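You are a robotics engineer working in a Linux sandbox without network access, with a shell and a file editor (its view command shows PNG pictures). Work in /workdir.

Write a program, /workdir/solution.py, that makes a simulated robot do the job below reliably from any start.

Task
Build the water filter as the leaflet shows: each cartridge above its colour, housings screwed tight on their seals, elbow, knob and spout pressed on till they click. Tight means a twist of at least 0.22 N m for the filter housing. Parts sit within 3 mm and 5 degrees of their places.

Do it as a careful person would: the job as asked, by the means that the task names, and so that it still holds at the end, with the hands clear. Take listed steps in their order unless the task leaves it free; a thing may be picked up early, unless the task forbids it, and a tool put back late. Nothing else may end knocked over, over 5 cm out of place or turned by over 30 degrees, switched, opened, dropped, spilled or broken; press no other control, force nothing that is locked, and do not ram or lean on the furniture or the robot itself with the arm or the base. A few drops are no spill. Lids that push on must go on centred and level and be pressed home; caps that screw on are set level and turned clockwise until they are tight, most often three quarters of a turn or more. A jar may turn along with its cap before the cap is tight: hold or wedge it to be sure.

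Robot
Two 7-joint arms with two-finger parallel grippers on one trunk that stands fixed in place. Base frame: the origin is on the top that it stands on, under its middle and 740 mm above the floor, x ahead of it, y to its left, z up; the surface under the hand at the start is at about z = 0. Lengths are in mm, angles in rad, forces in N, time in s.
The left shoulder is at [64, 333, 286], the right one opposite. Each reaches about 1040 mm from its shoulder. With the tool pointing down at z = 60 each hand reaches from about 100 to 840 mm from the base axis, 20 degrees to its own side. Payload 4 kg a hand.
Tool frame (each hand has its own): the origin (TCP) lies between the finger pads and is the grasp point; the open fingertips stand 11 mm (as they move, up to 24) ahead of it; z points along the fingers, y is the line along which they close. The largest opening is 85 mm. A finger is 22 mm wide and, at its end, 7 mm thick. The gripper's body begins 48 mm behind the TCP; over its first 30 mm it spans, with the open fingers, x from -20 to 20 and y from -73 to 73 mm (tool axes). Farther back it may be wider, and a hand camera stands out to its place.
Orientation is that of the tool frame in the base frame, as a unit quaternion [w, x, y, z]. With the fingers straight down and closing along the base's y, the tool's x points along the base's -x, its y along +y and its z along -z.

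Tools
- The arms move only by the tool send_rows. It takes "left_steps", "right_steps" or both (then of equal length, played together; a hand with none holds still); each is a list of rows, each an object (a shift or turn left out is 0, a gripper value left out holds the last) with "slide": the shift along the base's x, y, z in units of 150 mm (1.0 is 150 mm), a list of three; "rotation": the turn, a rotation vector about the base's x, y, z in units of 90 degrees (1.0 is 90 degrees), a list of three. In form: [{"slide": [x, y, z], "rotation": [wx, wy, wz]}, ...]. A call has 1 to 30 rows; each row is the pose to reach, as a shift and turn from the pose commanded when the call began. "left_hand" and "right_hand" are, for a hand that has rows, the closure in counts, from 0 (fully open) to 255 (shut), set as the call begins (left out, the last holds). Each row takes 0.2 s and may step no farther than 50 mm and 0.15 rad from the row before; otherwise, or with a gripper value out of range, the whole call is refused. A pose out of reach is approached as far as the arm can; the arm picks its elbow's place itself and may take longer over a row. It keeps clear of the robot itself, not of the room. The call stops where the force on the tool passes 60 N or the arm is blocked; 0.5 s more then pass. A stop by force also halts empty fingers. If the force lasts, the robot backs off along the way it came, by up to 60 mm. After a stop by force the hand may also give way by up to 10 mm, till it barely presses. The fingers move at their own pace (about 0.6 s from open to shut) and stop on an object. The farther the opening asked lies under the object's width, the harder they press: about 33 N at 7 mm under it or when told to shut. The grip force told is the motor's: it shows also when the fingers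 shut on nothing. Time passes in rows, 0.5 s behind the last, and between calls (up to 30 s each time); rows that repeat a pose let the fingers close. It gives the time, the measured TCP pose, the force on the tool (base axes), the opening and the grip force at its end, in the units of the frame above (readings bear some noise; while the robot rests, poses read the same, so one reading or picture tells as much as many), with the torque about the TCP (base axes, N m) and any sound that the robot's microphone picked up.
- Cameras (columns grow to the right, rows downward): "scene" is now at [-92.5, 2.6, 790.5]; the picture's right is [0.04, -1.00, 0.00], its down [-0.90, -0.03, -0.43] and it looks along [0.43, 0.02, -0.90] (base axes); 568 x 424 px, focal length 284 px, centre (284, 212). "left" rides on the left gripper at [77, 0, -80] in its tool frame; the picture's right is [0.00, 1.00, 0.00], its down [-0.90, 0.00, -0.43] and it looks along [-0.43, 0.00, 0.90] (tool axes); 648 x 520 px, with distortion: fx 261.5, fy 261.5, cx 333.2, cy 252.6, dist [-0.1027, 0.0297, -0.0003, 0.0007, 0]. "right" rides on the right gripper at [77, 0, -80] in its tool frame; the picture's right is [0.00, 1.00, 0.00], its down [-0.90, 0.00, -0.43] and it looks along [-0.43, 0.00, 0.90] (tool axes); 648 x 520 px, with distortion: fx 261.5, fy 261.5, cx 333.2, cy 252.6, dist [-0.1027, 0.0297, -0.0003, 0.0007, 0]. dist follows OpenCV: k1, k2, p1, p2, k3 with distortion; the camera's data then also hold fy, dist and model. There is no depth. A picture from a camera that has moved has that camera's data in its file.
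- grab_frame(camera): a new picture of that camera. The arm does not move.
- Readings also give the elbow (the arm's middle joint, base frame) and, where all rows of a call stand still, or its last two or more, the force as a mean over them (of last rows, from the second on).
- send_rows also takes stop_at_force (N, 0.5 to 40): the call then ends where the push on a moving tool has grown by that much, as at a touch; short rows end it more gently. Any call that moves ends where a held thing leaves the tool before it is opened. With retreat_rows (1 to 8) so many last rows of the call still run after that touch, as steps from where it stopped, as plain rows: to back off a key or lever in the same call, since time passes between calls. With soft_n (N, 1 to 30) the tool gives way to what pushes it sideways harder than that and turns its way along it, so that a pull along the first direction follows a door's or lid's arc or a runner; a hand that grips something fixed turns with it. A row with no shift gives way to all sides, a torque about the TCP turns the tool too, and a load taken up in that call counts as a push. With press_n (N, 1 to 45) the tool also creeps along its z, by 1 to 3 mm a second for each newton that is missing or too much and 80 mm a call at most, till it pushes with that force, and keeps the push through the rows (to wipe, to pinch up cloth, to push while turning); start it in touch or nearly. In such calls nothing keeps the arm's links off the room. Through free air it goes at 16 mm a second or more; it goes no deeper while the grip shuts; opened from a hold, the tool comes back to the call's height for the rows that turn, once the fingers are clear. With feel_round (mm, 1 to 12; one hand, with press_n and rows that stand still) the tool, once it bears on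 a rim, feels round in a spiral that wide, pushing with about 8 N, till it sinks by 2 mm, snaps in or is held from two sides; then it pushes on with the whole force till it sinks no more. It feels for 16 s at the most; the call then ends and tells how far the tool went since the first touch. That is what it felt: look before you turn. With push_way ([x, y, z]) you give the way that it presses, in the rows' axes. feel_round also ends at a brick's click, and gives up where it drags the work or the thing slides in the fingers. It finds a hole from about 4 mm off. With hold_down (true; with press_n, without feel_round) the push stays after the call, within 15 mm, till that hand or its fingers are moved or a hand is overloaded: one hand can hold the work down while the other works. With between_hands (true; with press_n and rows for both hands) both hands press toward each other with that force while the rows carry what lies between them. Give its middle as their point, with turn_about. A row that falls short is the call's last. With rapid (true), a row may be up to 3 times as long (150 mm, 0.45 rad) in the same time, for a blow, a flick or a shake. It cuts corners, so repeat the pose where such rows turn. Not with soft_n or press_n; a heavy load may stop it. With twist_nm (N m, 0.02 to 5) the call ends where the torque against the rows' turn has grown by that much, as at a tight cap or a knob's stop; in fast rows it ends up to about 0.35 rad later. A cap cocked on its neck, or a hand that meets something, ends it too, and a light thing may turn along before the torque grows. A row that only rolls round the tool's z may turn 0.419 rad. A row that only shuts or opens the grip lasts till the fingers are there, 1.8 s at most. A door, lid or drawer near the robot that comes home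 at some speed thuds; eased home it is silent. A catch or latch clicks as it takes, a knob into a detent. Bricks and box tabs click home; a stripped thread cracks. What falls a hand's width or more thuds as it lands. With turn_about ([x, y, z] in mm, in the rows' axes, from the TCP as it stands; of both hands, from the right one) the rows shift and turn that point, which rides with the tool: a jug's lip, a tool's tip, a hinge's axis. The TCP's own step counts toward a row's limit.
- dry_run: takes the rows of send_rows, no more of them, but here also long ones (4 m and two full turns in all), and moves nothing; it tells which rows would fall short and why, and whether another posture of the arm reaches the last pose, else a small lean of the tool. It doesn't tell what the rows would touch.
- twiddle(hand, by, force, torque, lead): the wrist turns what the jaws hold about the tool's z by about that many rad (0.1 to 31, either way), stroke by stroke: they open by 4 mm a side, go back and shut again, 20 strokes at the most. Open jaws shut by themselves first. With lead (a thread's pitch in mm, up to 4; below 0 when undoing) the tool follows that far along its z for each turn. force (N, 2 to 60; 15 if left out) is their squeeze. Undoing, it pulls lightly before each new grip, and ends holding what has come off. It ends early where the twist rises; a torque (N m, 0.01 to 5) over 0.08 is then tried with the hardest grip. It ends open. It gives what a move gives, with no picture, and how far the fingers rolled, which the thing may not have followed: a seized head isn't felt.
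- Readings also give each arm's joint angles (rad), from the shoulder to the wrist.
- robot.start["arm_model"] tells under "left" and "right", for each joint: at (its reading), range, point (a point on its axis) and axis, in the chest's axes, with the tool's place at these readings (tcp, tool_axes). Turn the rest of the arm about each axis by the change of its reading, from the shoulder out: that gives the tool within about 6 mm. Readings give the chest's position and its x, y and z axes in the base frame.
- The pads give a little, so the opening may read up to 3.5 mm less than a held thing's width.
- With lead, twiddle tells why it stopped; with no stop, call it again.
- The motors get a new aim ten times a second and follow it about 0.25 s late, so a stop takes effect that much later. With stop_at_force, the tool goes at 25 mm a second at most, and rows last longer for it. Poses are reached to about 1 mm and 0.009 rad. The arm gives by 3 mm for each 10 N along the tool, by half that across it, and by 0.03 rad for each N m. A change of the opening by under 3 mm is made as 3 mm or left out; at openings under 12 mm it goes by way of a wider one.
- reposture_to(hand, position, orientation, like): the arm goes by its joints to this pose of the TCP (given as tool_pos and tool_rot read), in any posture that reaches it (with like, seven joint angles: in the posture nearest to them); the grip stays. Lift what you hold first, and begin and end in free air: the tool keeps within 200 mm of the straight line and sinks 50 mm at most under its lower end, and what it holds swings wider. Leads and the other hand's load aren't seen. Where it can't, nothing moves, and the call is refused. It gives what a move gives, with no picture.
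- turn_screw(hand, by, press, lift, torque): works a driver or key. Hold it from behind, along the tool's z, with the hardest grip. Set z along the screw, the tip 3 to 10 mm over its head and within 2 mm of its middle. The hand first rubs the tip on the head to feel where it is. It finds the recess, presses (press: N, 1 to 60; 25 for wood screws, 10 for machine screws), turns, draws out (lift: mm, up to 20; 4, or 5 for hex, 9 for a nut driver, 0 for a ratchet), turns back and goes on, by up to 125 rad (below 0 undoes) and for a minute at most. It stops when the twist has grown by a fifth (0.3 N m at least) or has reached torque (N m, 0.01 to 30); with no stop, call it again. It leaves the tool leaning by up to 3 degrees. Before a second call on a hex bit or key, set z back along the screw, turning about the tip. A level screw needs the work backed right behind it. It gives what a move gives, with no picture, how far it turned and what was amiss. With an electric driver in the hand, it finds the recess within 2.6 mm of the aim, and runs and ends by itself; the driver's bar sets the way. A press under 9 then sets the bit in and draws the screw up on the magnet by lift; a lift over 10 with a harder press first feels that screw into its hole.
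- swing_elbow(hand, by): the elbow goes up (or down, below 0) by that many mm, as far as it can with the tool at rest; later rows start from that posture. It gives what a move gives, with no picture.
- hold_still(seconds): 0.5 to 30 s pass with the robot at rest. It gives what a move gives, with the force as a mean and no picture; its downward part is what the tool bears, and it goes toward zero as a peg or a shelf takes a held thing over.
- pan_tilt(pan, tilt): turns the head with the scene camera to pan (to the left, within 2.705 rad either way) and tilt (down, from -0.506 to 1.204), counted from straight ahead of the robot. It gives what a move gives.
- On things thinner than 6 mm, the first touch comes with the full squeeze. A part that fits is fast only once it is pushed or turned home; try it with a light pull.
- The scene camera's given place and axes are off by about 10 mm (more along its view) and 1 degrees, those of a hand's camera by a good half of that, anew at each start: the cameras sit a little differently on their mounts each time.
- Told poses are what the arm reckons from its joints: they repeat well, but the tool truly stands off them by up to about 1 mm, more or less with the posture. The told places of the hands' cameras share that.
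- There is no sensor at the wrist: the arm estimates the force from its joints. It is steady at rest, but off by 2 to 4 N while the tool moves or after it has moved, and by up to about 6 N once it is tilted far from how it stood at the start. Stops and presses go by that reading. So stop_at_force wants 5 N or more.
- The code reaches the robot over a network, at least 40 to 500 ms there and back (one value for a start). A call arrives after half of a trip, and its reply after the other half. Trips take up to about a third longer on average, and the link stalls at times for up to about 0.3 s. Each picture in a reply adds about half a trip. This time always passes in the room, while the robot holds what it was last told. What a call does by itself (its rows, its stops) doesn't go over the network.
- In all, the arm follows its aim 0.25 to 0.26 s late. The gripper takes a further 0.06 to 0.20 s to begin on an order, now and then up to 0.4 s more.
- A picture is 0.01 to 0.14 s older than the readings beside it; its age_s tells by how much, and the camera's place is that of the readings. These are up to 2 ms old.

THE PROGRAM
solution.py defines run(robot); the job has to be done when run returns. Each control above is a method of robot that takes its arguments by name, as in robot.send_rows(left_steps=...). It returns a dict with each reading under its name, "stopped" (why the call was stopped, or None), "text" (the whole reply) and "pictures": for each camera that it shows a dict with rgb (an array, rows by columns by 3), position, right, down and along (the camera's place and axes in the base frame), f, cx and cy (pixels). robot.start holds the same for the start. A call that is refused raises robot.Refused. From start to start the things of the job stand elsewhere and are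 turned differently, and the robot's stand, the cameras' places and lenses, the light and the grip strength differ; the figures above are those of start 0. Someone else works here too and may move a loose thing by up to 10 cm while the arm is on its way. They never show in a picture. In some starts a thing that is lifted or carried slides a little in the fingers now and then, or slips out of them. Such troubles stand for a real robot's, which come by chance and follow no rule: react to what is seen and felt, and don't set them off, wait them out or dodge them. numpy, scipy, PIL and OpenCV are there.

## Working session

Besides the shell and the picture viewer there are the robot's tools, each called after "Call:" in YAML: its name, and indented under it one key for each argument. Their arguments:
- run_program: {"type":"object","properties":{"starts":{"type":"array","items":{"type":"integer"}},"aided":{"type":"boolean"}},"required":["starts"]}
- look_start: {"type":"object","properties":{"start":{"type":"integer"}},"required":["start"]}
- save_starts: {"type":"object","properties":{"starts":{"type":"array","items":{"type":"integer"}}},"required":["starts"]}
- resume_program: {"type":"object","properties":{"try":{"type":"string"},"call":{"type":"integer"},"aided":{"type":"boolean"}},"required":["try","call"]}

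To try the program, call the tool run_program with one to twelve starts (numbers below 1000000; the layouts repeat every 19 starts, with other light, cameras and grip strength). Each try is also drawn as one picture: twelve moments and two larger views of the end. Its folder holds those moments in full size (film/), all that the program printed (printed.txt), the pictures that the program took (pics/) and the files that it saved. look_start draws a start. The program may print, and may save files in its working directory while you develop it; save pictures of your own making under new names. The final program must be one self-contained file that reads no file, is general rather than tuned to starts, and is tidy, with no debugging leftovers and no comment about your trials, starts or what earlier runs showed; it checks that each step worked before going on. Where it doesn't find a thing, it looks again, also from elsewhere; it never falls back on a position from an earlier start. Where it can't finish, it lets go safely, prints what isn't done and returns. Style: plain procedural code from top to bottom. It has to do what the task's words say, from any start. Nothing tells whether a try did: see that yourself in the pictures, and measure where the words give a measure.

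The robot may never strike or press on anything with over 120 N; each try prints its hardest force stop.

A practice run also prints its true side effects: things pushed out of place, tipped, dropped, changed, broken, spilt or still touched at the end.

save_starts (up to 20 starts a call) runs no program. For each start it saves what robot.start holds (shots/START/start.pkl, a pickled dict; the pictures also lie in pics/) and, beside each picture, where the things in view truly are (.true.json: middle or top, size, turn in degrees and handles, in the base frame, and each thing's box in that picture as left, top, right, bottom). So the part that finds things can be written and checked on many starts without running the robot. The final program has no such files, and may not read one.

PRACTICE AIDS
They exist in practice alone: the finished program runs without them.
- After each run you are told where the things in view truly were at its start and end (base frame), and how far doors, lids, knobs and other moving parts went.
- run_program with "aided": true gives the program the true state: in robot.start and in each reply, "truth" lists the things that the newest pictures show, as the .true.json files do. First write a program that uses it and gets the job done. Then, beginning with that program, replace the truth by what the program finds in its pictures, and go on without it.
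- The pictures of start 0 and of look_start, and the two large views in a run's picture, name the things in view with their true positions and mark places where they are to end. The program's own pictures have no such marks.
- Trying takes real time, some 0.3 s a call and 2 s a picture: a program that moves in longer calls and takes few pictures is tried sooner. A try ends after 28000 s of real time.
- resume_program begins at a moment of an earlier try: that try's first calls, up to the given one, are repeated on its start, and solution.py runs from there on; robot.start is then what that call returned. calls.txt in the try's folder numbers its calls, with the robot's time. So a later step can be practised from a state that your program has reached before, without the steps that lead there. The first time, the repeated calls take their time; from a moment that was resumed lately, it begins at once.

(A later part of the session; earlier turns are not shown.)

View /tmp/m0.png

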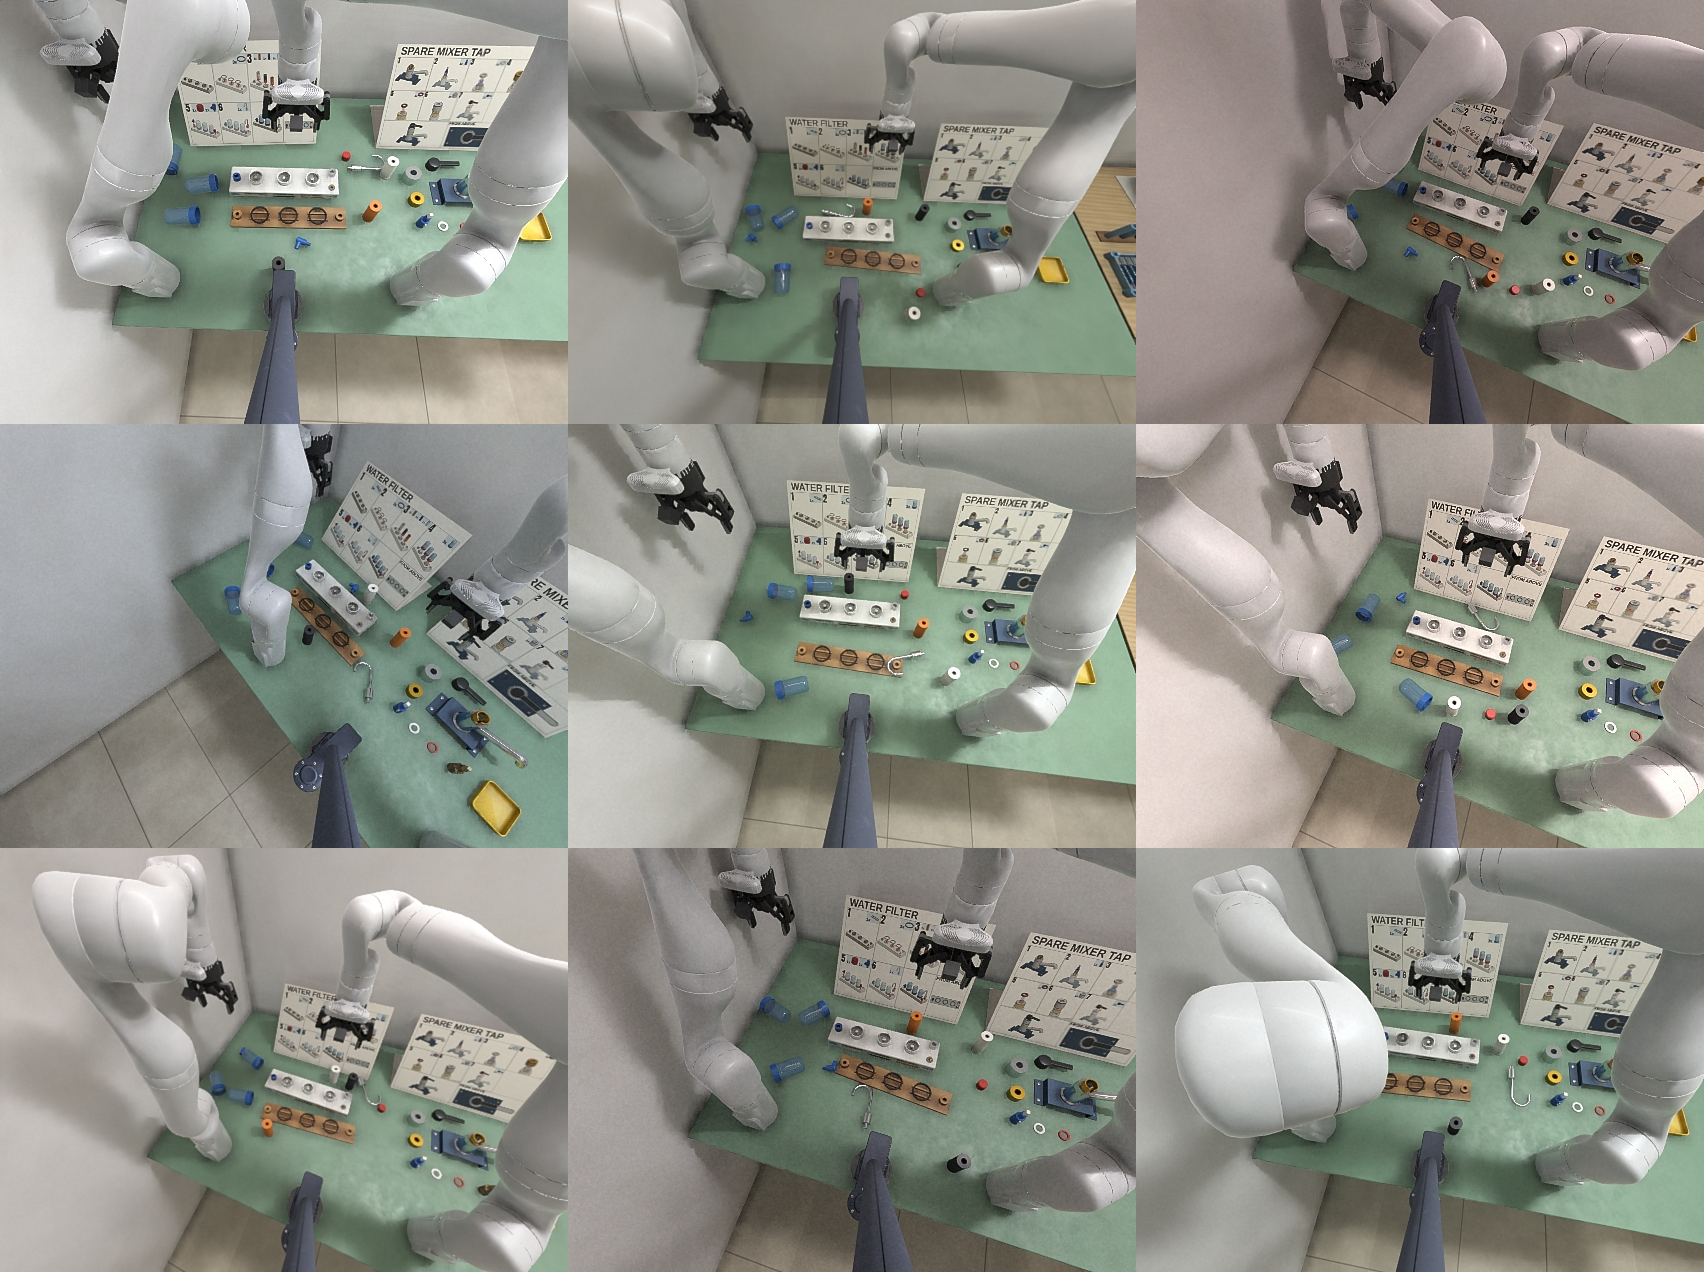

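View /tmp/m1.png

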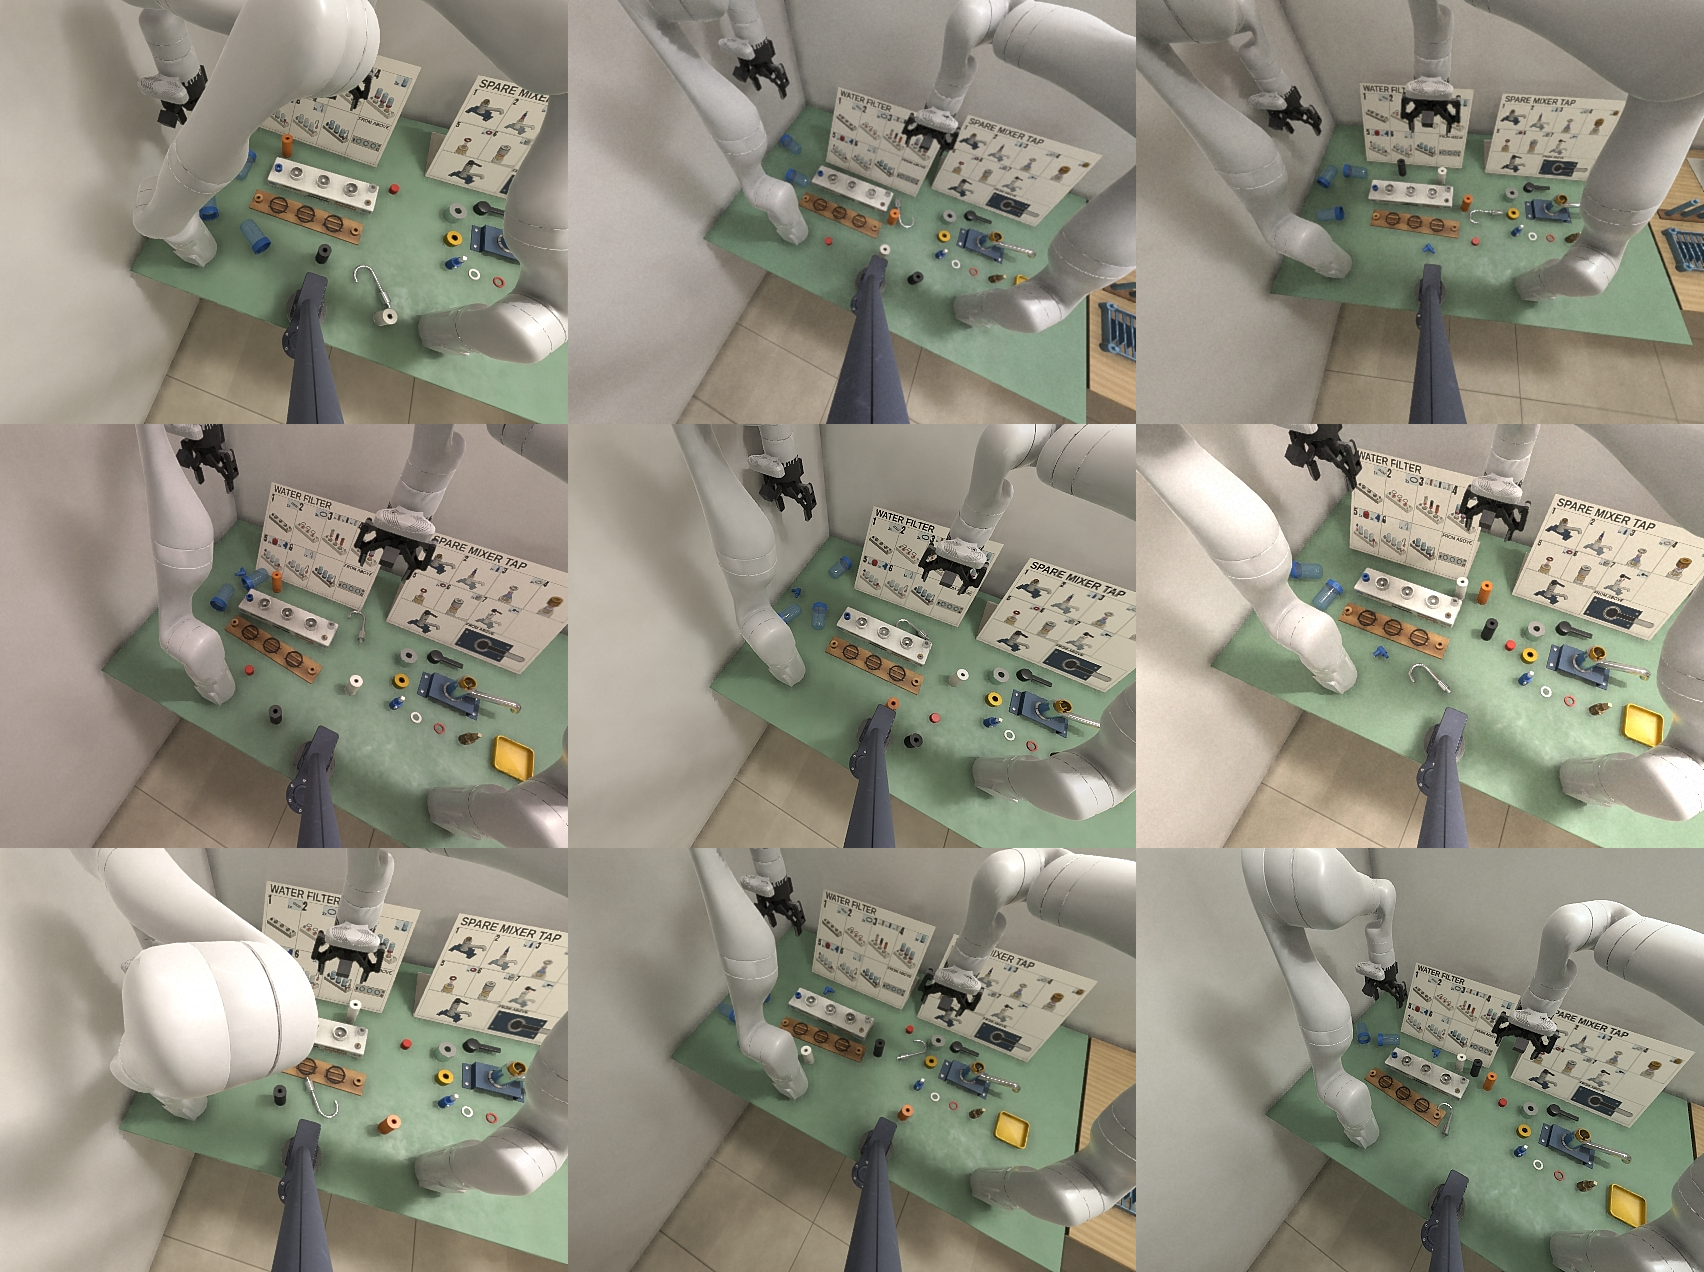

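```bash
cd /workdir; python3 -c "
import pickle,numpy as np
for s in range(19):
    d=pickle.load(open(f'shots/{s}/start.pkl','rb'))
    print(s,d['left_tool_pos'],d['right_tool_pos'],d['head pan, tilt'],d['chest position'],d['scene' if 0 else 'pictures']['scene']['position'],d['pictures']['scene']['f'],d['pictures']['left']['f'],d['pictures']['right']['f'],d['left_joint angles'],d['right_joint angles'], d['left_tool_rot'],d['right_tool_rot'])
"; python3 -c "import cv2,scipy,numpy,PIL;print(cv2.__version__,scipy.__version__,numpy.__version__,PIL.__version__)"; python3 -c "import matplotlib" ; python3 -c "import sklearn"; python3 -c "import torch"; which gcc g++ cc
```

```text
0 [403.3, 364.1, 309.0] [376.2, -15.4, 260.3] [0.038, 1.129] [-0.1, -0.0, 285.8] [-92.5   2.6 790.5] 284.3 261.5 261.5 [0.974, 0.737, 1.95, 1.777, -0.679, 1.662, -2.124] [0.759, 0.365, -0.03, 1.56, 0.01, 1.213, 2.353] [0.001, 0.001, 1.0, 0.0] [0.001, -0.001, 1.0, 0.001]
1 [411.6, 355.1, 316.0] [448.8, -101.0, 250.1] [0.035, 1.07] [-0.2, -0.1, 285.9] [-87.6   2.5 794.6] 225.6 261.5 261.5 [1.073, 0.328, 1.522, 1.738, -0.333, 1.396, -2.635] [0.187, 0.438, -0.506, 1.548, 0.222, 1.213, 2.409] [0.0, -0.001, 1.0, 0.0] [0.0, 0.0, 1.0, 0.0]
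2 [395.5, 373.1, 319.3] [375.8, -14.9, 254.3] [0.379, 1.061] [-0.0, 0.1, 285.6] [-92.   27.1 795.3] 247.0 261.5 261.5 [0.958, 0.738, 1.991, 1.766, -0.67, 1.696, -2.082] [0.773, 0.374, -0.01, 1.569, 0.003, 1.201, 2.356] [0.001, 0.001, 1.0, 0.0] [0.0, 0.001, 1.0, 0.0]
3 [413.4, 594.7, 281.0] [373.2, 49.0, 253.2] [0.902, 1.122] [-0.2, 0.0, 285.8] [-117.8   53.4  790.9] 256.3 261.5 261.5 [-0.337, 0.353, 0.438, 1.538, -0.154, 1.286, -2.349] [0.869, 0.475, -0.014, 1.41, 0.007, 1.257, 2.258] [0.0, -0.001, 1.0, 0.0] [0.0, 0.0, 1.0, 0.0]
4 [373.6, 394.4, 340.9] [375.0, 25.5, 250.3] [0.096, 1.133] [-0.1, 0.1, 285.8] [-93.    6.5 790.3] 265.2 261.5 261.5 [-0.087, 0.023, 0.122, 1.728, -0.003, 1.391, -2.932] [0.827, 0.442, -0.026, 1.475, 0.012, 1.229, 2.288] [0.0, -0.001, 1.0, 0.0] [-0.001, 0.0, 1.0, -0.001]
5 [363.8, 403.4, 358.5] [374.5, 35.2, 336.4] [0.361, 1.054] [0.1, 0.0, 285.7] [-91.1  26.  795.8] 282.5 261.5 261.5 [-0.18, 0.0, 0.061, 1.693, 0.0, 1.449, -2.901] [0.867, 0.41, 0.016, 1.241, -0.005, 1.487, 2.293] [0.0, 0.0, 1.0, 0.0] [0.001, -0.002, 1.0, 0.0]
6 [349.6, 416.2, 358.6] [374.4, 39.3, 330.6] [0.36, 0.916] [0.1, 0.1, 285.8] [-81.5  29.6 806.6] 229.2 261.5 261.5 [-1.988, -0.155, -1.459, 1.689, -0.157, 1.471, -2.597] [0.913, 0.421, 0.082, 1.246, -0.033, 1.477, 2.306] [0.0, 0.0, 1.0, -0.001] [0.0, 0.0, 1.0, 0.0]
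7 [465.8, 418.9, 271.6] [374.7, -32.8, 321.4] [0.298, 1.107] [0.1, 0.0, 285.7] [-93.6  20.4 792.1] 295.1 261.5 261.5 [0.351, 0.342, 0.782, 1.649, -0.253, 1.255, -2.66] [0.695, 0.302, -0.082, 1.452, 0.024, 1.389, 2.363] [-0.001, 0.0, 1.0, -0.001] [0.0, 0.0, 1.0, 0.0]
8 [227.7, 299.3, 255.3] [373.9, 41.0, 259.8] [0.164, 1.108] [-0.0, -0.2, 285.9] [-91.7  11.3 791.9] 270.7 261.5 261.5 [-1.309, -0.586, -0.777, 2.244, -0.408, 1.358, -2.428] [0.862, 0.457, -0.005, 1.417, 0.002, 1.265, 2.274] [0.0, 0.0, 1.0, 0.0] [0.0, 0.0, 1.0, 0.0]
9 [281.8, 362.7, 264.5] [451.2, 87.9, 268.9] [0.323, 1.138] [0.2, -0.2, 285.7] [-96.6  21.2 789.9] 284.0 261.5 261.5 [-1.918, -0.642, -0.991, 2.117, -0.529, 1.436, -2.026] [0.822, 0.667, 0.012, 1.025, -0.007, 1.45, 2.332] [-0.001, 0.001, 1.0, 0.0] [0.0, -0.001, 1.0, 0.0]
10 [359.0, 514.1, 337.2] [375.9, 9.7, 298.3] [0.421, 1.141] [0.1, 0.1, 285.9] [-95.2  28.8 779.8] 220.4 261.5 261.5 [-0.061, 0.099, 0.553, 1.67, -0.052, 1.388, -2.522] [0.794, 0.384, -0.035, 1.407, 0.012, 1.351, 2.314] [0.0, -0.002, 1.0, 0.0] [-0.001, -0.001, 1.0, 0.001]
11 [427.1, 459.1, 257.3] [373.3, 43.5, 353.2] [0.103, 1.101] [-0.0, 0.1, 285.9] [-90.6   7.1 792.4] 218.5 261.5 261.5 [0.26, 0.286, 0.778, 1.763, -0.216, 1.18, -2.562] [0.864, 0.424, -0.014, 1.168, 0.007, 1.55, 2.267] [0.0, 0.0, 1.0, 0.0] [0.001, -0.001, 1.0, 0.0]
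12 [454.9, 525.6, 356.1] [374.6, 38.1, 352.1] [0.485, 1.051] [-0.1, -0.0, 285.7] [-94.6  34.5 796. ] 273.6 261.5 261.5 [0.096, 0.365, 0.843, 1.354, -0.269, 1.538, -2.419] [0.866, 0.414, 0.009, 1.187, -0.003, 1.539, 2.285] [0.0, 0.0, 1.0, 0.001] [0.001, 0.0, 1.0, 0.001]
13 [411.1, 474.0, 317.0] [376.8, 7.6, 295.1] [0.499, 1.093] [-0.0, -0.0, 285.9] [-98.1  33.8 793. ] 241.4 261.5 261.5 [0.358, 0.225, 0.942, 1.656, -0.188, 1.354, -2.532] [0.775, 0.384, -0.059, 1.419, 0.023, 1.34, 2.307] [0.001, -0.003, 1.0, 0.0] [0.0, 0.0, 1.0, 0.0]
14 [385.8, 437.7, 352.2] [452.1, 82.0, 279.2] [0.405, 1.119] [0.3, 0.2, 285.9] [-97.2  26.8 791.1] 288.5 261.5 261.5 [0.094, 0.072, 0.456, 1.646, -0.031, 1.433, -2.777] [0.813, 0.654, 0.009, 1.014, -0.005, 1.475, 2.337] [0.0, 0.0, 1.0, 0.0] [0.0, 0.0, 1.0, -0.001]
15 [215.6, 308.4, 277.1] [375.8, 13.5, 273.5] [0.272, 1.129] [-0.1, 0.0, 285.8] [-95.   18.1 790.4] 289.4 261.5 261.5 [-1.339, -0.632, -0.675, 2.206, -0.38, 1.463, -2.334] [0.826, 0.403, 0.002, 1.456, 0.0, 1.281, 2.32] [0.0, 0.0, 1.0, 0.0] [0.0, -0.002, 1.0, 0.0]
16 [426.9, 534.1, 279.0] [375.9, 5.8, 264.8] [0.487, 1.117] [-0.1, -0.0, 285.9] [-99.4  32.1 791.3] 241.6 261.5 261.5 [-0.058, 0.319, 0.614, 1.618, -0.19, 1.265, -2.435] [0.813, 0.398, 0.0, 1.496, 0.0, 1.248, 2.33] [0.0, 0.0, 1.0, 0.0] [0.0, 0.0, 1.0, 0.0]
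17 [412.0, 437.9, 270.9] [376.6, 2.3, 315.9] [0.517, 0.948] [0.1, -0.2, 285.9] [-89.   40.3 804.1] 239.5 261.5 261.5 [0.052, 0.185, 0.424, 1.787, -0.082, 1.185, -2.747] [0.808, 0.363, 0.002, 1.379, 0.0, 1.401, 2.335] [0.0, -0.001, 1.0, 0.0] [0.0, 0.0, 1.0, -0.001]
18 [416.9, 194.4, 324.1] [434.0, -150.7, 320.5] [0.175, 1.201] [-0.1, 0.1, 285.8] [-99.5  10.6 785.9] 237.7 261.5 261.5 [-0.099, 0.222, -0.578, 1.59, 0.124, 1.365, 2.649] [-0.066, 0.333, -0.714, 1.497, 0.218, 1.391, 2.484] [0.001, -0.001, 1.0, 0.0] [0.0, 0.0, 1.0, 0.001]
4.12.0 1.16.1 2.3.5 12.3.0Traceback (most recent call last):
  File "<string>", line 1, in <module>
    import matplotlib
ModuleNotFoundError: No module named 'matplotlib'
Traceback (most recent call last):
  File "<string>", line 1, in <module>
    import sklearn
ModuleNotFoundError: No module named 'sklearn'
Traceback (most recent call last):
  File "<string>", line 1, in <module>
    import torch
ModuleNotFoundError: No module named 'torch'
which: no gcc in (/usr/local/sbin:/usr/local/bin:/usr/sbin:/usr/bin:/sbin:/bin)
which: no g++ in (/usr/local/sbin:/usr/local/bin:/usr/sbin:/usr/bin:/sbin:/bin)
which: no cc in (/usr/local/sbin:/usr/local/bin:/usr/sbin:/usr/bin:/sbin:/bin)
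```

```bash
mkdir -p /workdir/dev; cd /workdir; cat > dev/lib0.py <<'E'
import numpy as np, time
from scipy.spatial.transform import Rotation as Rot
from PIL import Image
DOWN=np.array([[-1.,0,0],[0,1,0],[0,0,-1]])
class S: pass
st=S()
def init(robot):
    st.robot=robot; st.last=dict(robot.start)
def upd(r):
    st.last.update({k:v for k,v in r.items() if k!='pictures'}); return r
def pose(h):
    q=st.last[h+'_tool_rot']
    return np.array(st.last[h+'_tool_pos'],float), Rot.from_quat([q[1],q[2],q[3],q[0]]).as_matrix()
def Rz(d): return Rot.from_euler('z',d,degrees=True).as_matrix()
def Ry(d): return Rot.from_euler('y',d,degrees=True).as_matrix()
def Rx(d): return Rot.from_euler('x',d,degrees=True).as_matrix()
def move(h,p=None,R=None,grip=None,step=40,astep=0.14,**kw):
    p0,R0=pose(h)
    p=p0 if p is None else np.array(p,float); R=R0 if R is None else R
    d=p-p0; w=Rot.from_matrix(R@R0.T).as_rotvec()
    n=int(max(1,np.ceil(np.linalg.norm(d)/step),np.ceil(np.linalg.norm(w)/astep)))
    k=0
    while k<n:
        m=min(30,n-k)
        rows=[{'slide':list(d*i/n/150),'rotation':list(w*i/n/(np.pi/2))} for i in range(1,m+1)]
        a={h+'_steps':rows}
        if grip is not None: a[h+'_hand']=int(grip)
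        r=upd(st.robot.send_rows(**a,**kw)); k+=m
        if r['stopped']: print('STOP',r['stopped']); break
    return r
def snap(c,name=None):
    r=st.robot.grab_frame(camera=c); p=r['pictures'][c]
    return p
E
cat > solution.py <<'E'
import sys; sys.path.insert(0,'/workdir/dev')
exec(open('/workdir/dev/lib0.py').read())
def run(robot):
    init(robot)
    print([m for m in dir(robot) if not m.startswith('_')])
    t=time.time()
    r=move('right',[400,-250,330],DOWN)
    print(r['text'],r.keys(),list(r['pictures']),time.time()-t)
    r=move('left',[380,330,330],DOWN)
    t=time.time()
    p=snap('scene'); print(time.time()-t)
    for y in (200,40):
      for (x,z) in ((470,260),(430,190)):
        move('right' if y<0 else 'left',[x,y,z],Ry(-45)@DOWN)
        snap('left')
    move('left',[380,330,330],DOWN)
    for y in (100,0,-100):
        move('right',[400,y,110],Ry(-10)@DOWN); snap('right')
    for y in (100,0,-100):
        move('right',[300,y,110],Ry(-10)@DOWN); snap('right')
    r=robot.hold_still(seconds=0.5); print(r['text'])
E
```

```text
(no output)
```

Call:
run_program:
  starts: [0]
  aided: true

```text
start 0: the program ran to its end; ended at 38 s after 25 calls; force stops 0; side effects: none; picture: runs/002_start0/film.png
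truly, at the start (base frame, mm): housing seal middle [253.0, 78.0, 19.0], turned -89.0 degrees; sediment cartridge middle [411.0, -310.0, 40.0], turned 155.0 degrees; housing seal middle [254.0, -7.0, 19.0], turned -89.0 degrees; carbon cartridge middle [97.0, 16.0, 40.0], turned 74.0 degrees; housing seal middle [255.0, -92.0, 19.0], turned -89.0 degrees; mineral cartridge middle [263.0, -244.0, 40.0], turned -15.0 degrees; filter housing middle [437.0, 371.0, 26.0], turned -2.0 degrees; filter housing middle [345.0, 261.0, 26.0], turned 100.0 degrees; filter housing middle [239.0, 303.0, 26.0], turned 94.0 degrees; inlet elbow middle [169.0, -48.0, 8.0], turned 158.0 degrees; valve knob middle [473.0, -189.0, 12.0], turned 31.0 degrees; swivel spout middle [452.0, -253.0, 9.0], turned -77.0 degrees; filter base middle [365.0, 10.0, 25.0], turned -90.0 degrees; seal board middle [254.0, -7.0, 12.0], turned -89.0 degrees; filter leaflet middle [610.0, 123.0, 133.0], turned -87.0 degrees; tap cover middle [400.0, -385.0, 19.0], turned -90.0 degrees
truly, at the end (base frame, mm): housing seal middle [253.0, 78.0, 19.0], turned -89.0 degrees; sediment cartridge middle [411.0, -310.0, 40.0], turned 155.0 degrees; housing seal middle [254.0, -7.0, 19.0], turned -89.0 degrees; carbon cartridge middle [97.0, 16.0, 40.0], turned 74.0 degrees; housing seal middle [255.0, -92.0, 19.0], turned -89.0 degrees; mineral cartridge middle [263.0, -244.0, 40.0], turned -15.0 degrees; filter housing middle [345.0, 261.0, 26.0], turned 100.0 degrees; filter housing middle [239.0, 303.0, 26.0], turned 94.0 degrees; inlet elbow middle [169.0, -48.0, 8.0], turned 158.0 degrees; valve knob middle [473.0, -189.0, 12.0], turned 31.0 degrees; swivel spout middle [452.0, -253.0, 9.0], turned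 -77.0 degrees; seal board middle [254.0, -7.0, 12.0], turned -89.0 degrees; filter base middle [365.0, 10.0, 25.0], turned -90.0 degrees; knurled clamp ring middle [320.0, -390.0, 12.0], turned -90.0 degrees; new tap cartridge middle [243.0, -395.0, 37.0], turned -90.0 degrees; tap cover middle [400.0, -385.0, 19.0], turned -90.0 degrees
['Refused', 'start']
clock: 2.4
left_tool_pos: [403.3, 364.1, 309.0]
left_tool_rot: [0.001, 0.001, 1.0, 0.0]
left_contact_force: [0.0, 0.0, 0.1]
left_torque: [0.0, 0.02, -0.01]
left_grip_width: 85.2
left_grip_force: 0.2
left_joint angles: [0.974, 0.737, 1.95, 1.777, -0.679, 1.662, -2.124]
left_elbow: [233.0, 101.1, 594.0]
right_tool_pos: [399.1, -250.5, 330.7]
right_tool_rot: [0.002, -0.001, 1.0, 0.002]
right_contact_force: [-0.1, 0.1, -0.4]
right_torque: [-0.08, 0.16, -0.08]
right_grip_width: 85.2
right_grip_force: 0.1
right_joint angles: [0.318, 0.091, 0.105, 1.688, -0.012, 1.36, 2.932]
right_elbow: [99.0, -323.0, 705.1]
right joints allow a turn about the tool's z of: [5.934, -0.175]
chest position: [-0.1, -0.0, 285.8]
chest axes: [[1.0, -0.0001, 0.0], [0.0001, 1.0, 0.0], [0.0, 0.0, 1.0]]
head pan, tilt: [0.038, 1.129] dict_keys(['stopped', 'text', 'clock', 'left_tool_pos', 'left_tool_rot', 'left_contact_force', 'left_torque', 'left_grip_width', 'left_grip_force', 'left_joint angles', 'left_elbow', 'right_tool_pos', 'right_tool_rot', 'right_contact_force', 'right_torque', 'right_grip_width', 'right_grip_force', 'right_joint angles', 'right_elbow', "right joints allow a turn about the tool's z of", 'chest position', 'chest axes', 'head pan, tilt', 'truth', 'pictures']) [] 0.6236748695373535
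0.4786674976348877
clock: 38.0
left_tool_pos: [380.2, 329.7, 330.4]
left_tool_rot: [0.0, 0.002, 1.0, 0.0]
left_contact_force: [0.6, -0.1, 0.9]
left_mean force: [0.53, -0.13, 0.85]
left_torque: [0.1, 0.03, 0.0]
left_grip_width: 85.2
left_grip_force: 0.0
left_joint angles: [1.105, 0.763, 2.087, 1.78, -0.658, 1.754, -2.147]
left_elbow: [205.9, 74.0, 586.2]
right_tool_pos: [299.3, -99.8, 109.7]
right_tool_rot: [0.086, 0.0, 0.996, 0.002]
right_contact_force: [0.1, -0.7, -0.9]
right_mean force: [0.16, -0.72, -0.79]
right_torque: [0.03, 0.16, 0.03]
right_grip_width: 85.2
right_grip_force: 0.1
right_joint angles: [0.466, 0.38, -0.527, 2.264, 0.674, 0.541, 1.607]
right_elbow: [200.1, -266.9, 677.8]
chest position: [-0.1, -0.0, 285.8]
chest axes: [[1.0, 0.0, 0.0], [0.0, 1.0, 0.0], [0.0, 0.0, 1.0]]
head pan, tilt: [0.038, 1.129]
```

```bash
cd /workdir; ls -R runs/002_start0 | head -80; cat runs/002_start0/calls.txt | head -30
```

```text
runs/002_start0:
calls.txt
film
film.png
pics
printed.txt
solution.py

runs/002_start0/film:
00_0s.png
01_4s.png
02_4s.png
03_10s.png
04_15s.png
05_15s.png
06_22s.png
07_22s.png
08_31s.png
09_36s.png
10_36s.png
11_38s.png

runs/002_start0/pics:
000_left.json
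000_left.png
000_right.json
000_right.png
000_scene.json
000_scene.png
003_scene.json
003_scene.png
005_left.json
005_left.png
008_left.json
008_left.png
010_left.json
010_left.png
013_left.json
013_left.png
017_right.json
017_right.png
019_right.json
019_right.png
021_right.json
021_right.png
024_right.json
024_right.png
026_right.json
026_right.png
029_right.json
029_right.png
1 2.4 s send_rows
2 3.7 s send_rows
3 4.1 s grab_frame
4 6.5 s send_rows
5 6.9 s grab_frame
6 10.0 s send_rows
7 10.4 s grab_frame
8 12.5 s send_rows
9 12.9 s grab_frame
10 15.3 s send_rows
11 15.6 s grab_frame
12 18.5 s send_rows
13 22.5 s send_rows
14 22.9 s grab_frame
15 24.6 s send_rows
16 25.1 s grab_frame
17 26.9 s send_rows
18 27.3 s grab_frame
19 31.0 s send_rows
20 31.5 s grab_frame
21 34.0 s send_rows
22 34.5 s grab_frame
23 36.1 s send_rows
24 36.5 s grab_frame
25 38.0 s hold_still
```

View /workdir/runs/002_start0/film.png

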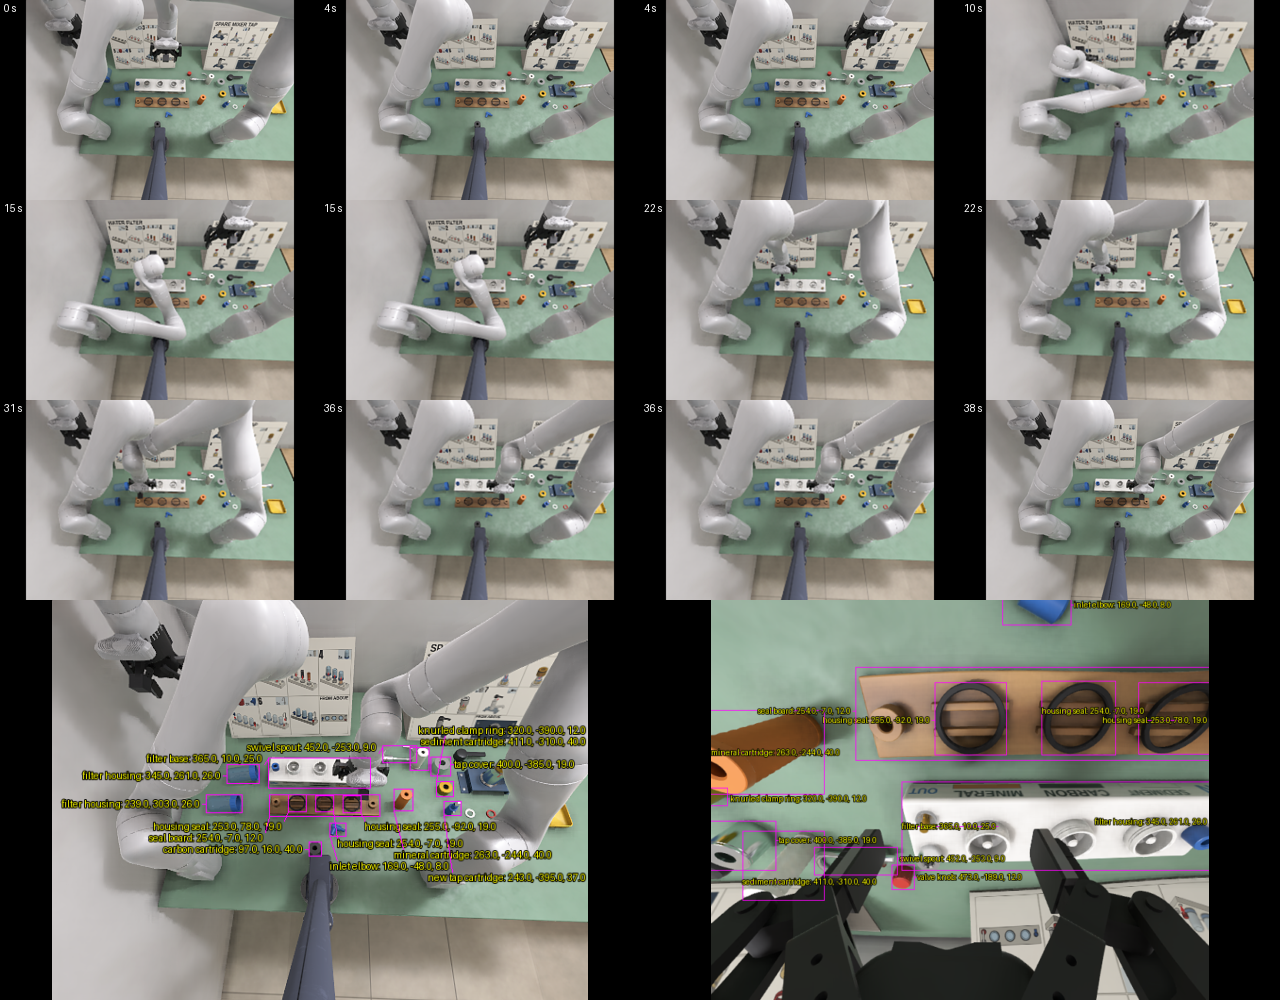

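```bash
cd /workdir; cat > dev/mont.py <<'E'
import sys
from PIL import Image, ImageDraw
def mont(files,out,cols=2,scale=1.0,rot=0,crop=None):
    ims=[]
    for f in files:
        im=Image.open(f).convert('RGB')
        if crop: im=im.crop(crop)
        if rot: im=im.rotate(rot,expand=True)
        im=im.resize((int(im.width*scale),int(im.height*scale)),Image.LANCZOS)
        ImageDraw.Draw(im).text((3,3),'/'.join(f.split('/')[-3:]),fill=(255,255,0))
        ims.append(im)
    w=max(i.width for i in ims);h=max(i.height for i in ims)
    W=Image.new('RGB',(w*min(cols,len(ims)),h*((len(ims)+cols-1)//cols)))
    for i,im in enumerate(ims): W.paste(im,((i%cols)*w,(i//cols)*h))
    W.save(out)
if __name__=='__main__':
    import argparse
    a=argparse.ArgumentParser(); a.add_argument('f',nargs='+'); a.add_argument('-o',default='/tmp/m.png'); a.add_argument('-c',type=int,default=2); a.add_argument('-s',type=float,default=1); a.add_argument('-r',type=int,default=0); a.add_argument('-x',default=None)
    a=a.parse_args(); mont(a.f,a.o,a.c,a.s,a.r,tuple(map(int,a.x.split(','))) if a.x else None)
E
P=runs/002_start0/pics; python3 dev/mont.py $P/005_left.png $P/008_left.png $P/010_left.png $P/013_left.png -r 180 -s 1.4 -o /tmp/a.png;  python3 dev/mont.py $P/017_right.png $P/019_right.png $P/021_right.png $P/024_right.png $P/026_right.png $P/029_right.png -r 180 -c 3 -o /tmp/b.png
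```

```text
(no output)
```

View /tmp/a.png

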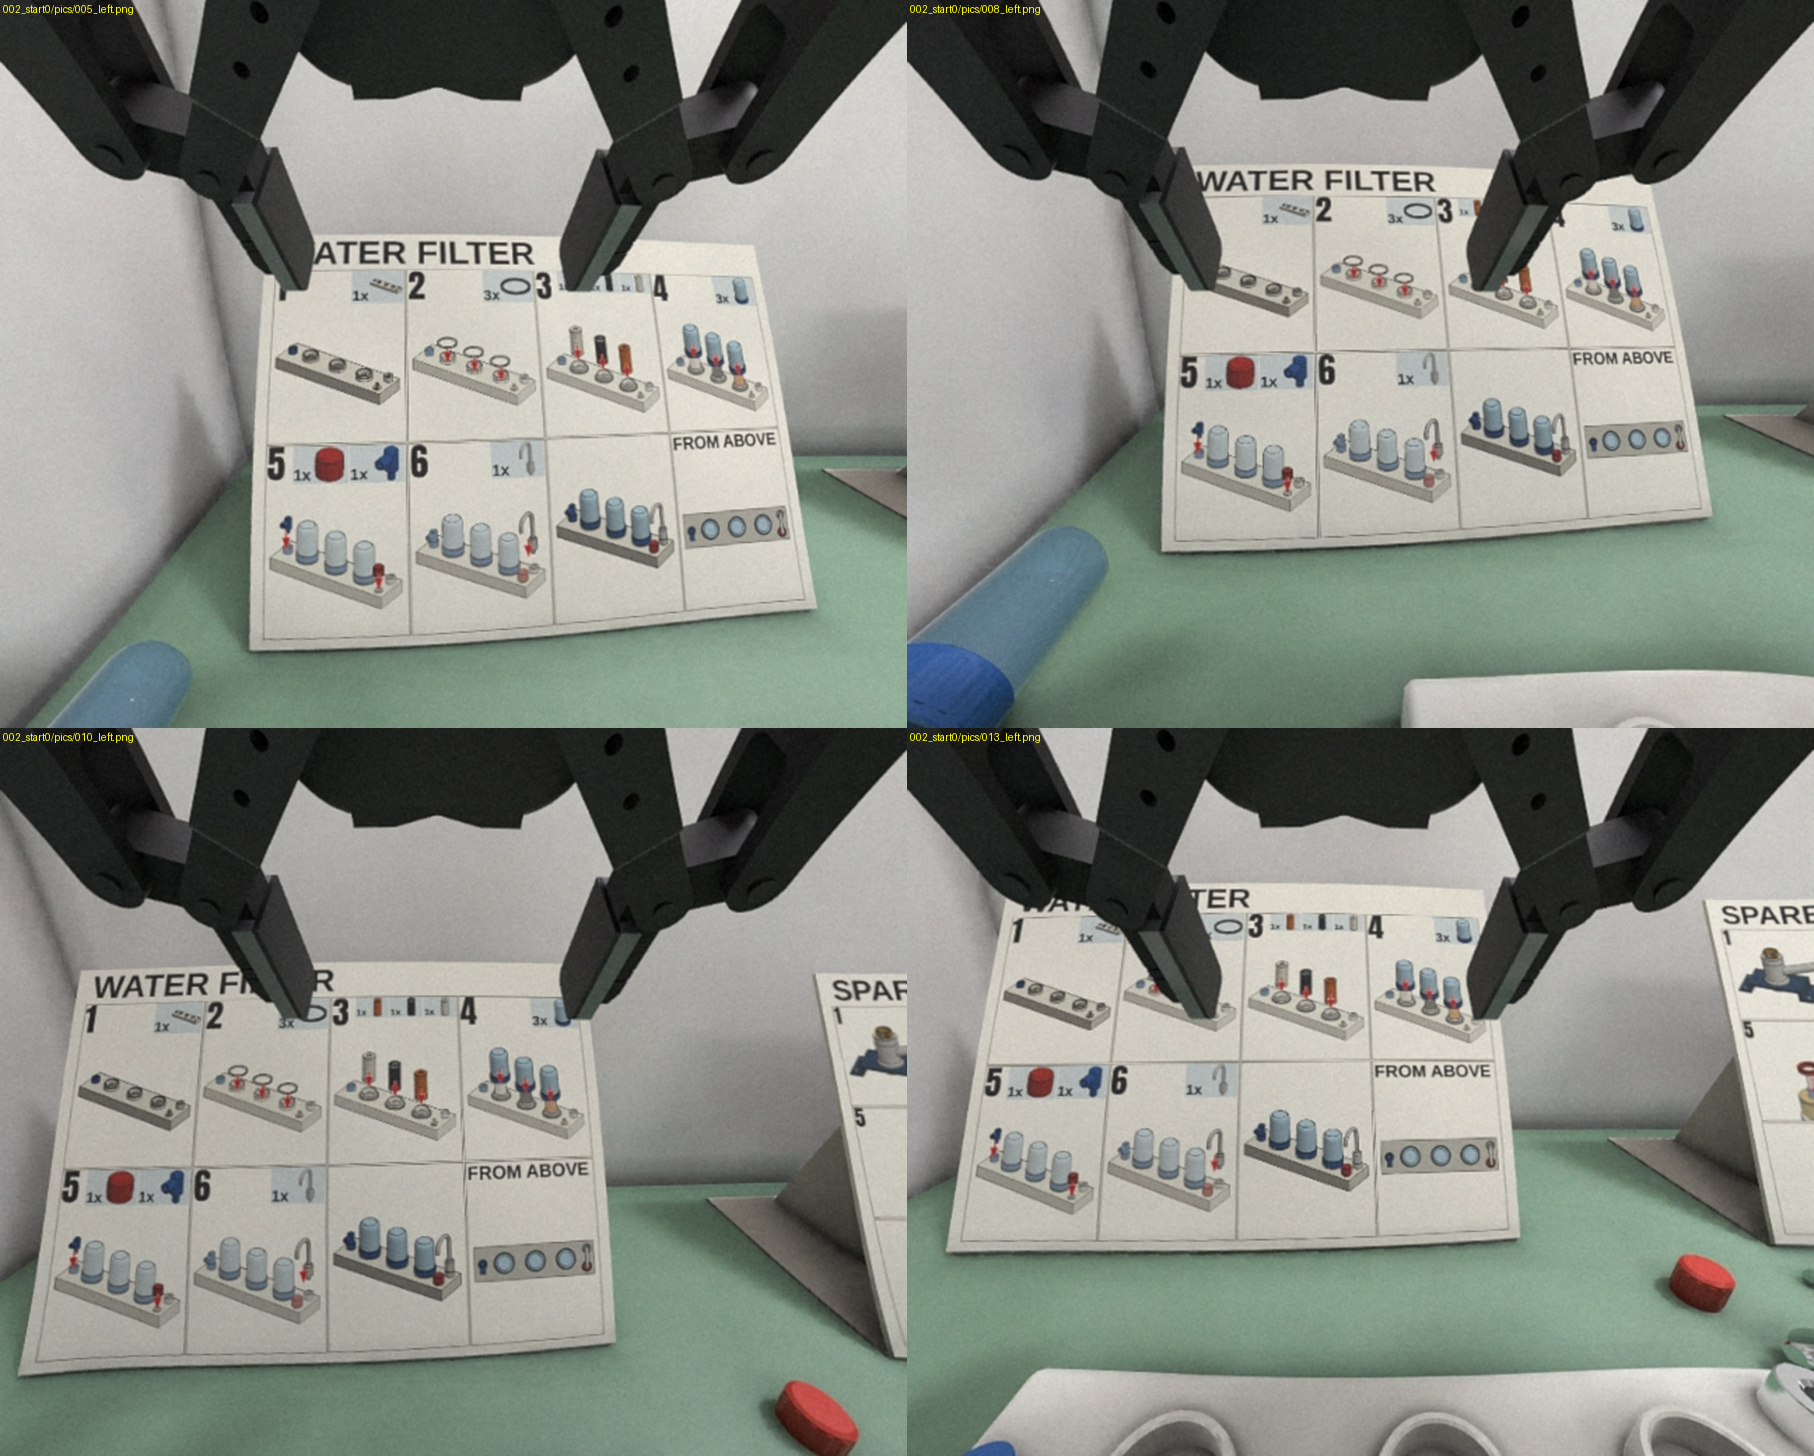

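View /tmp/b.png

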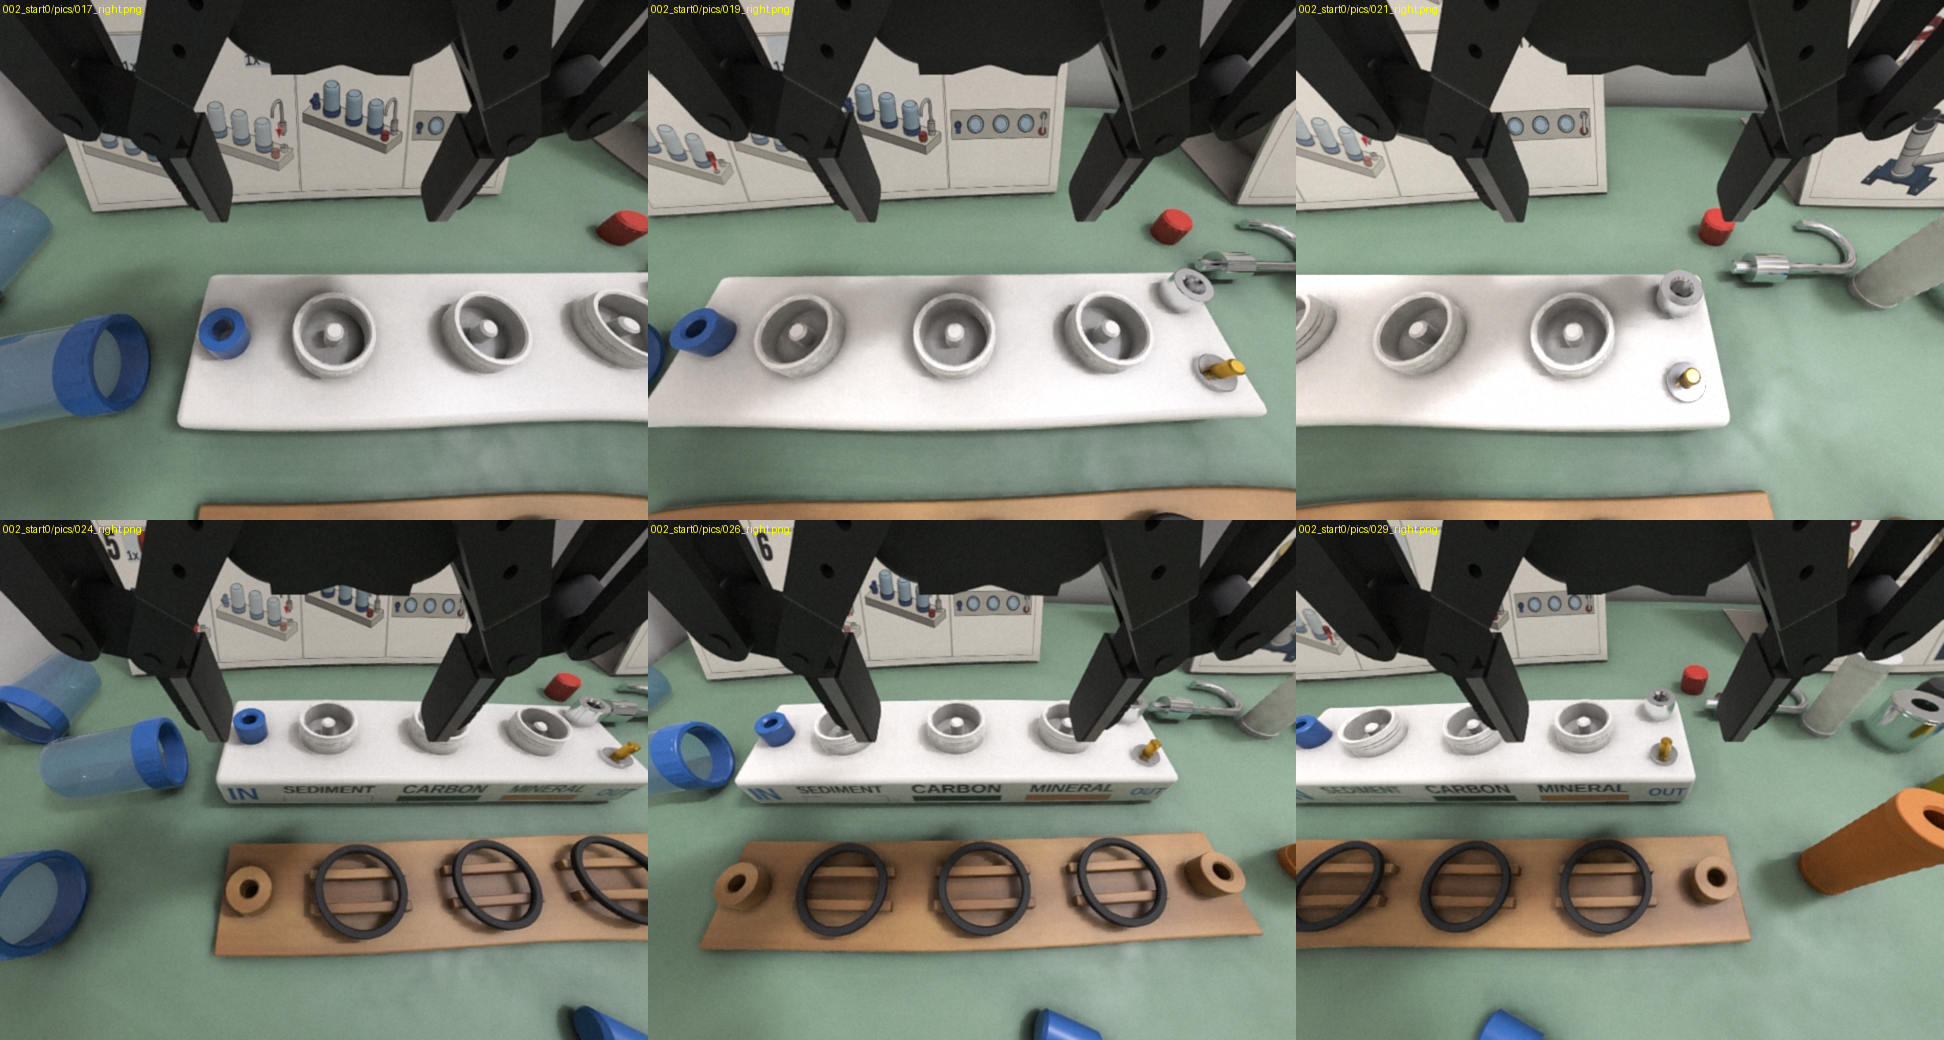

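```bash
cd /workdir; cat >> dev/lib0.py <<'E'
CAMP=np.array([77.,0,-80]); CAMA=np.array([-0.43,0,0.903])
def look_at(h,target,dist,yaw=0,pitch=0,off=0):
    """camera optical axis (raised by off deg toward free image part) through target; pitch=0: tool down"""
    R=Rz(yaw)@Ry(pitch)@DOWN
    a=np.radians(25.5-off)
    d=R@np.array([-np.sin(a),0,np.cos(a)])
    return np.array(target,float)-d*dist-R@CAMP,R
def view(h,target,dist,yaw=0,pitch=0,off=10,zmin=0):
    p,R=look_at(h,target,dist,yaw,pitch,off)
    print('view',target,p.round())
    p0,R0=pose(h)
    zs=max(p[2],p0[2],160)
    move(h,[p0[0],p0[1],zs]); move(h,[p[0],p[1],zs],R); move(h,p,R)
    return snap(h)
E
cat > solution.py <<'E'
exec(open('/workdir/dev/lib0.py').read())
def run(robot):
    init(robot)
    h='right'
    view(h,[565,-30,70],135,0,-55,10)
    view(h,[565,70,70],135,0,-55,10)
    view(h,[169,-48,8],120,0,0,15)
    view(h,[169,-48,8],120,70,0,15)
    view(h,[169,-48,8],120,140,0,15)
    view(h,[473,-189,12],130,0,0,15)
    view(h,[452,-253,9],190,0,-10,20)
    view(h,[452,-223,9],150,-30,-10,15)
    view(h,[365,-130,40],130,0,-40,15)
    view(h,[365,-80,40],130,0,-55,10)
    move(h,[400,-200,300],DOWN)
    h='left'
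    view(h,[345,261,26],170,0,-10,20)
    view(h,[239,303,26],170,60,-10,20)
    view(h,[365,150,40],130,0,-40,15)
E
```

```text
(no output)
```

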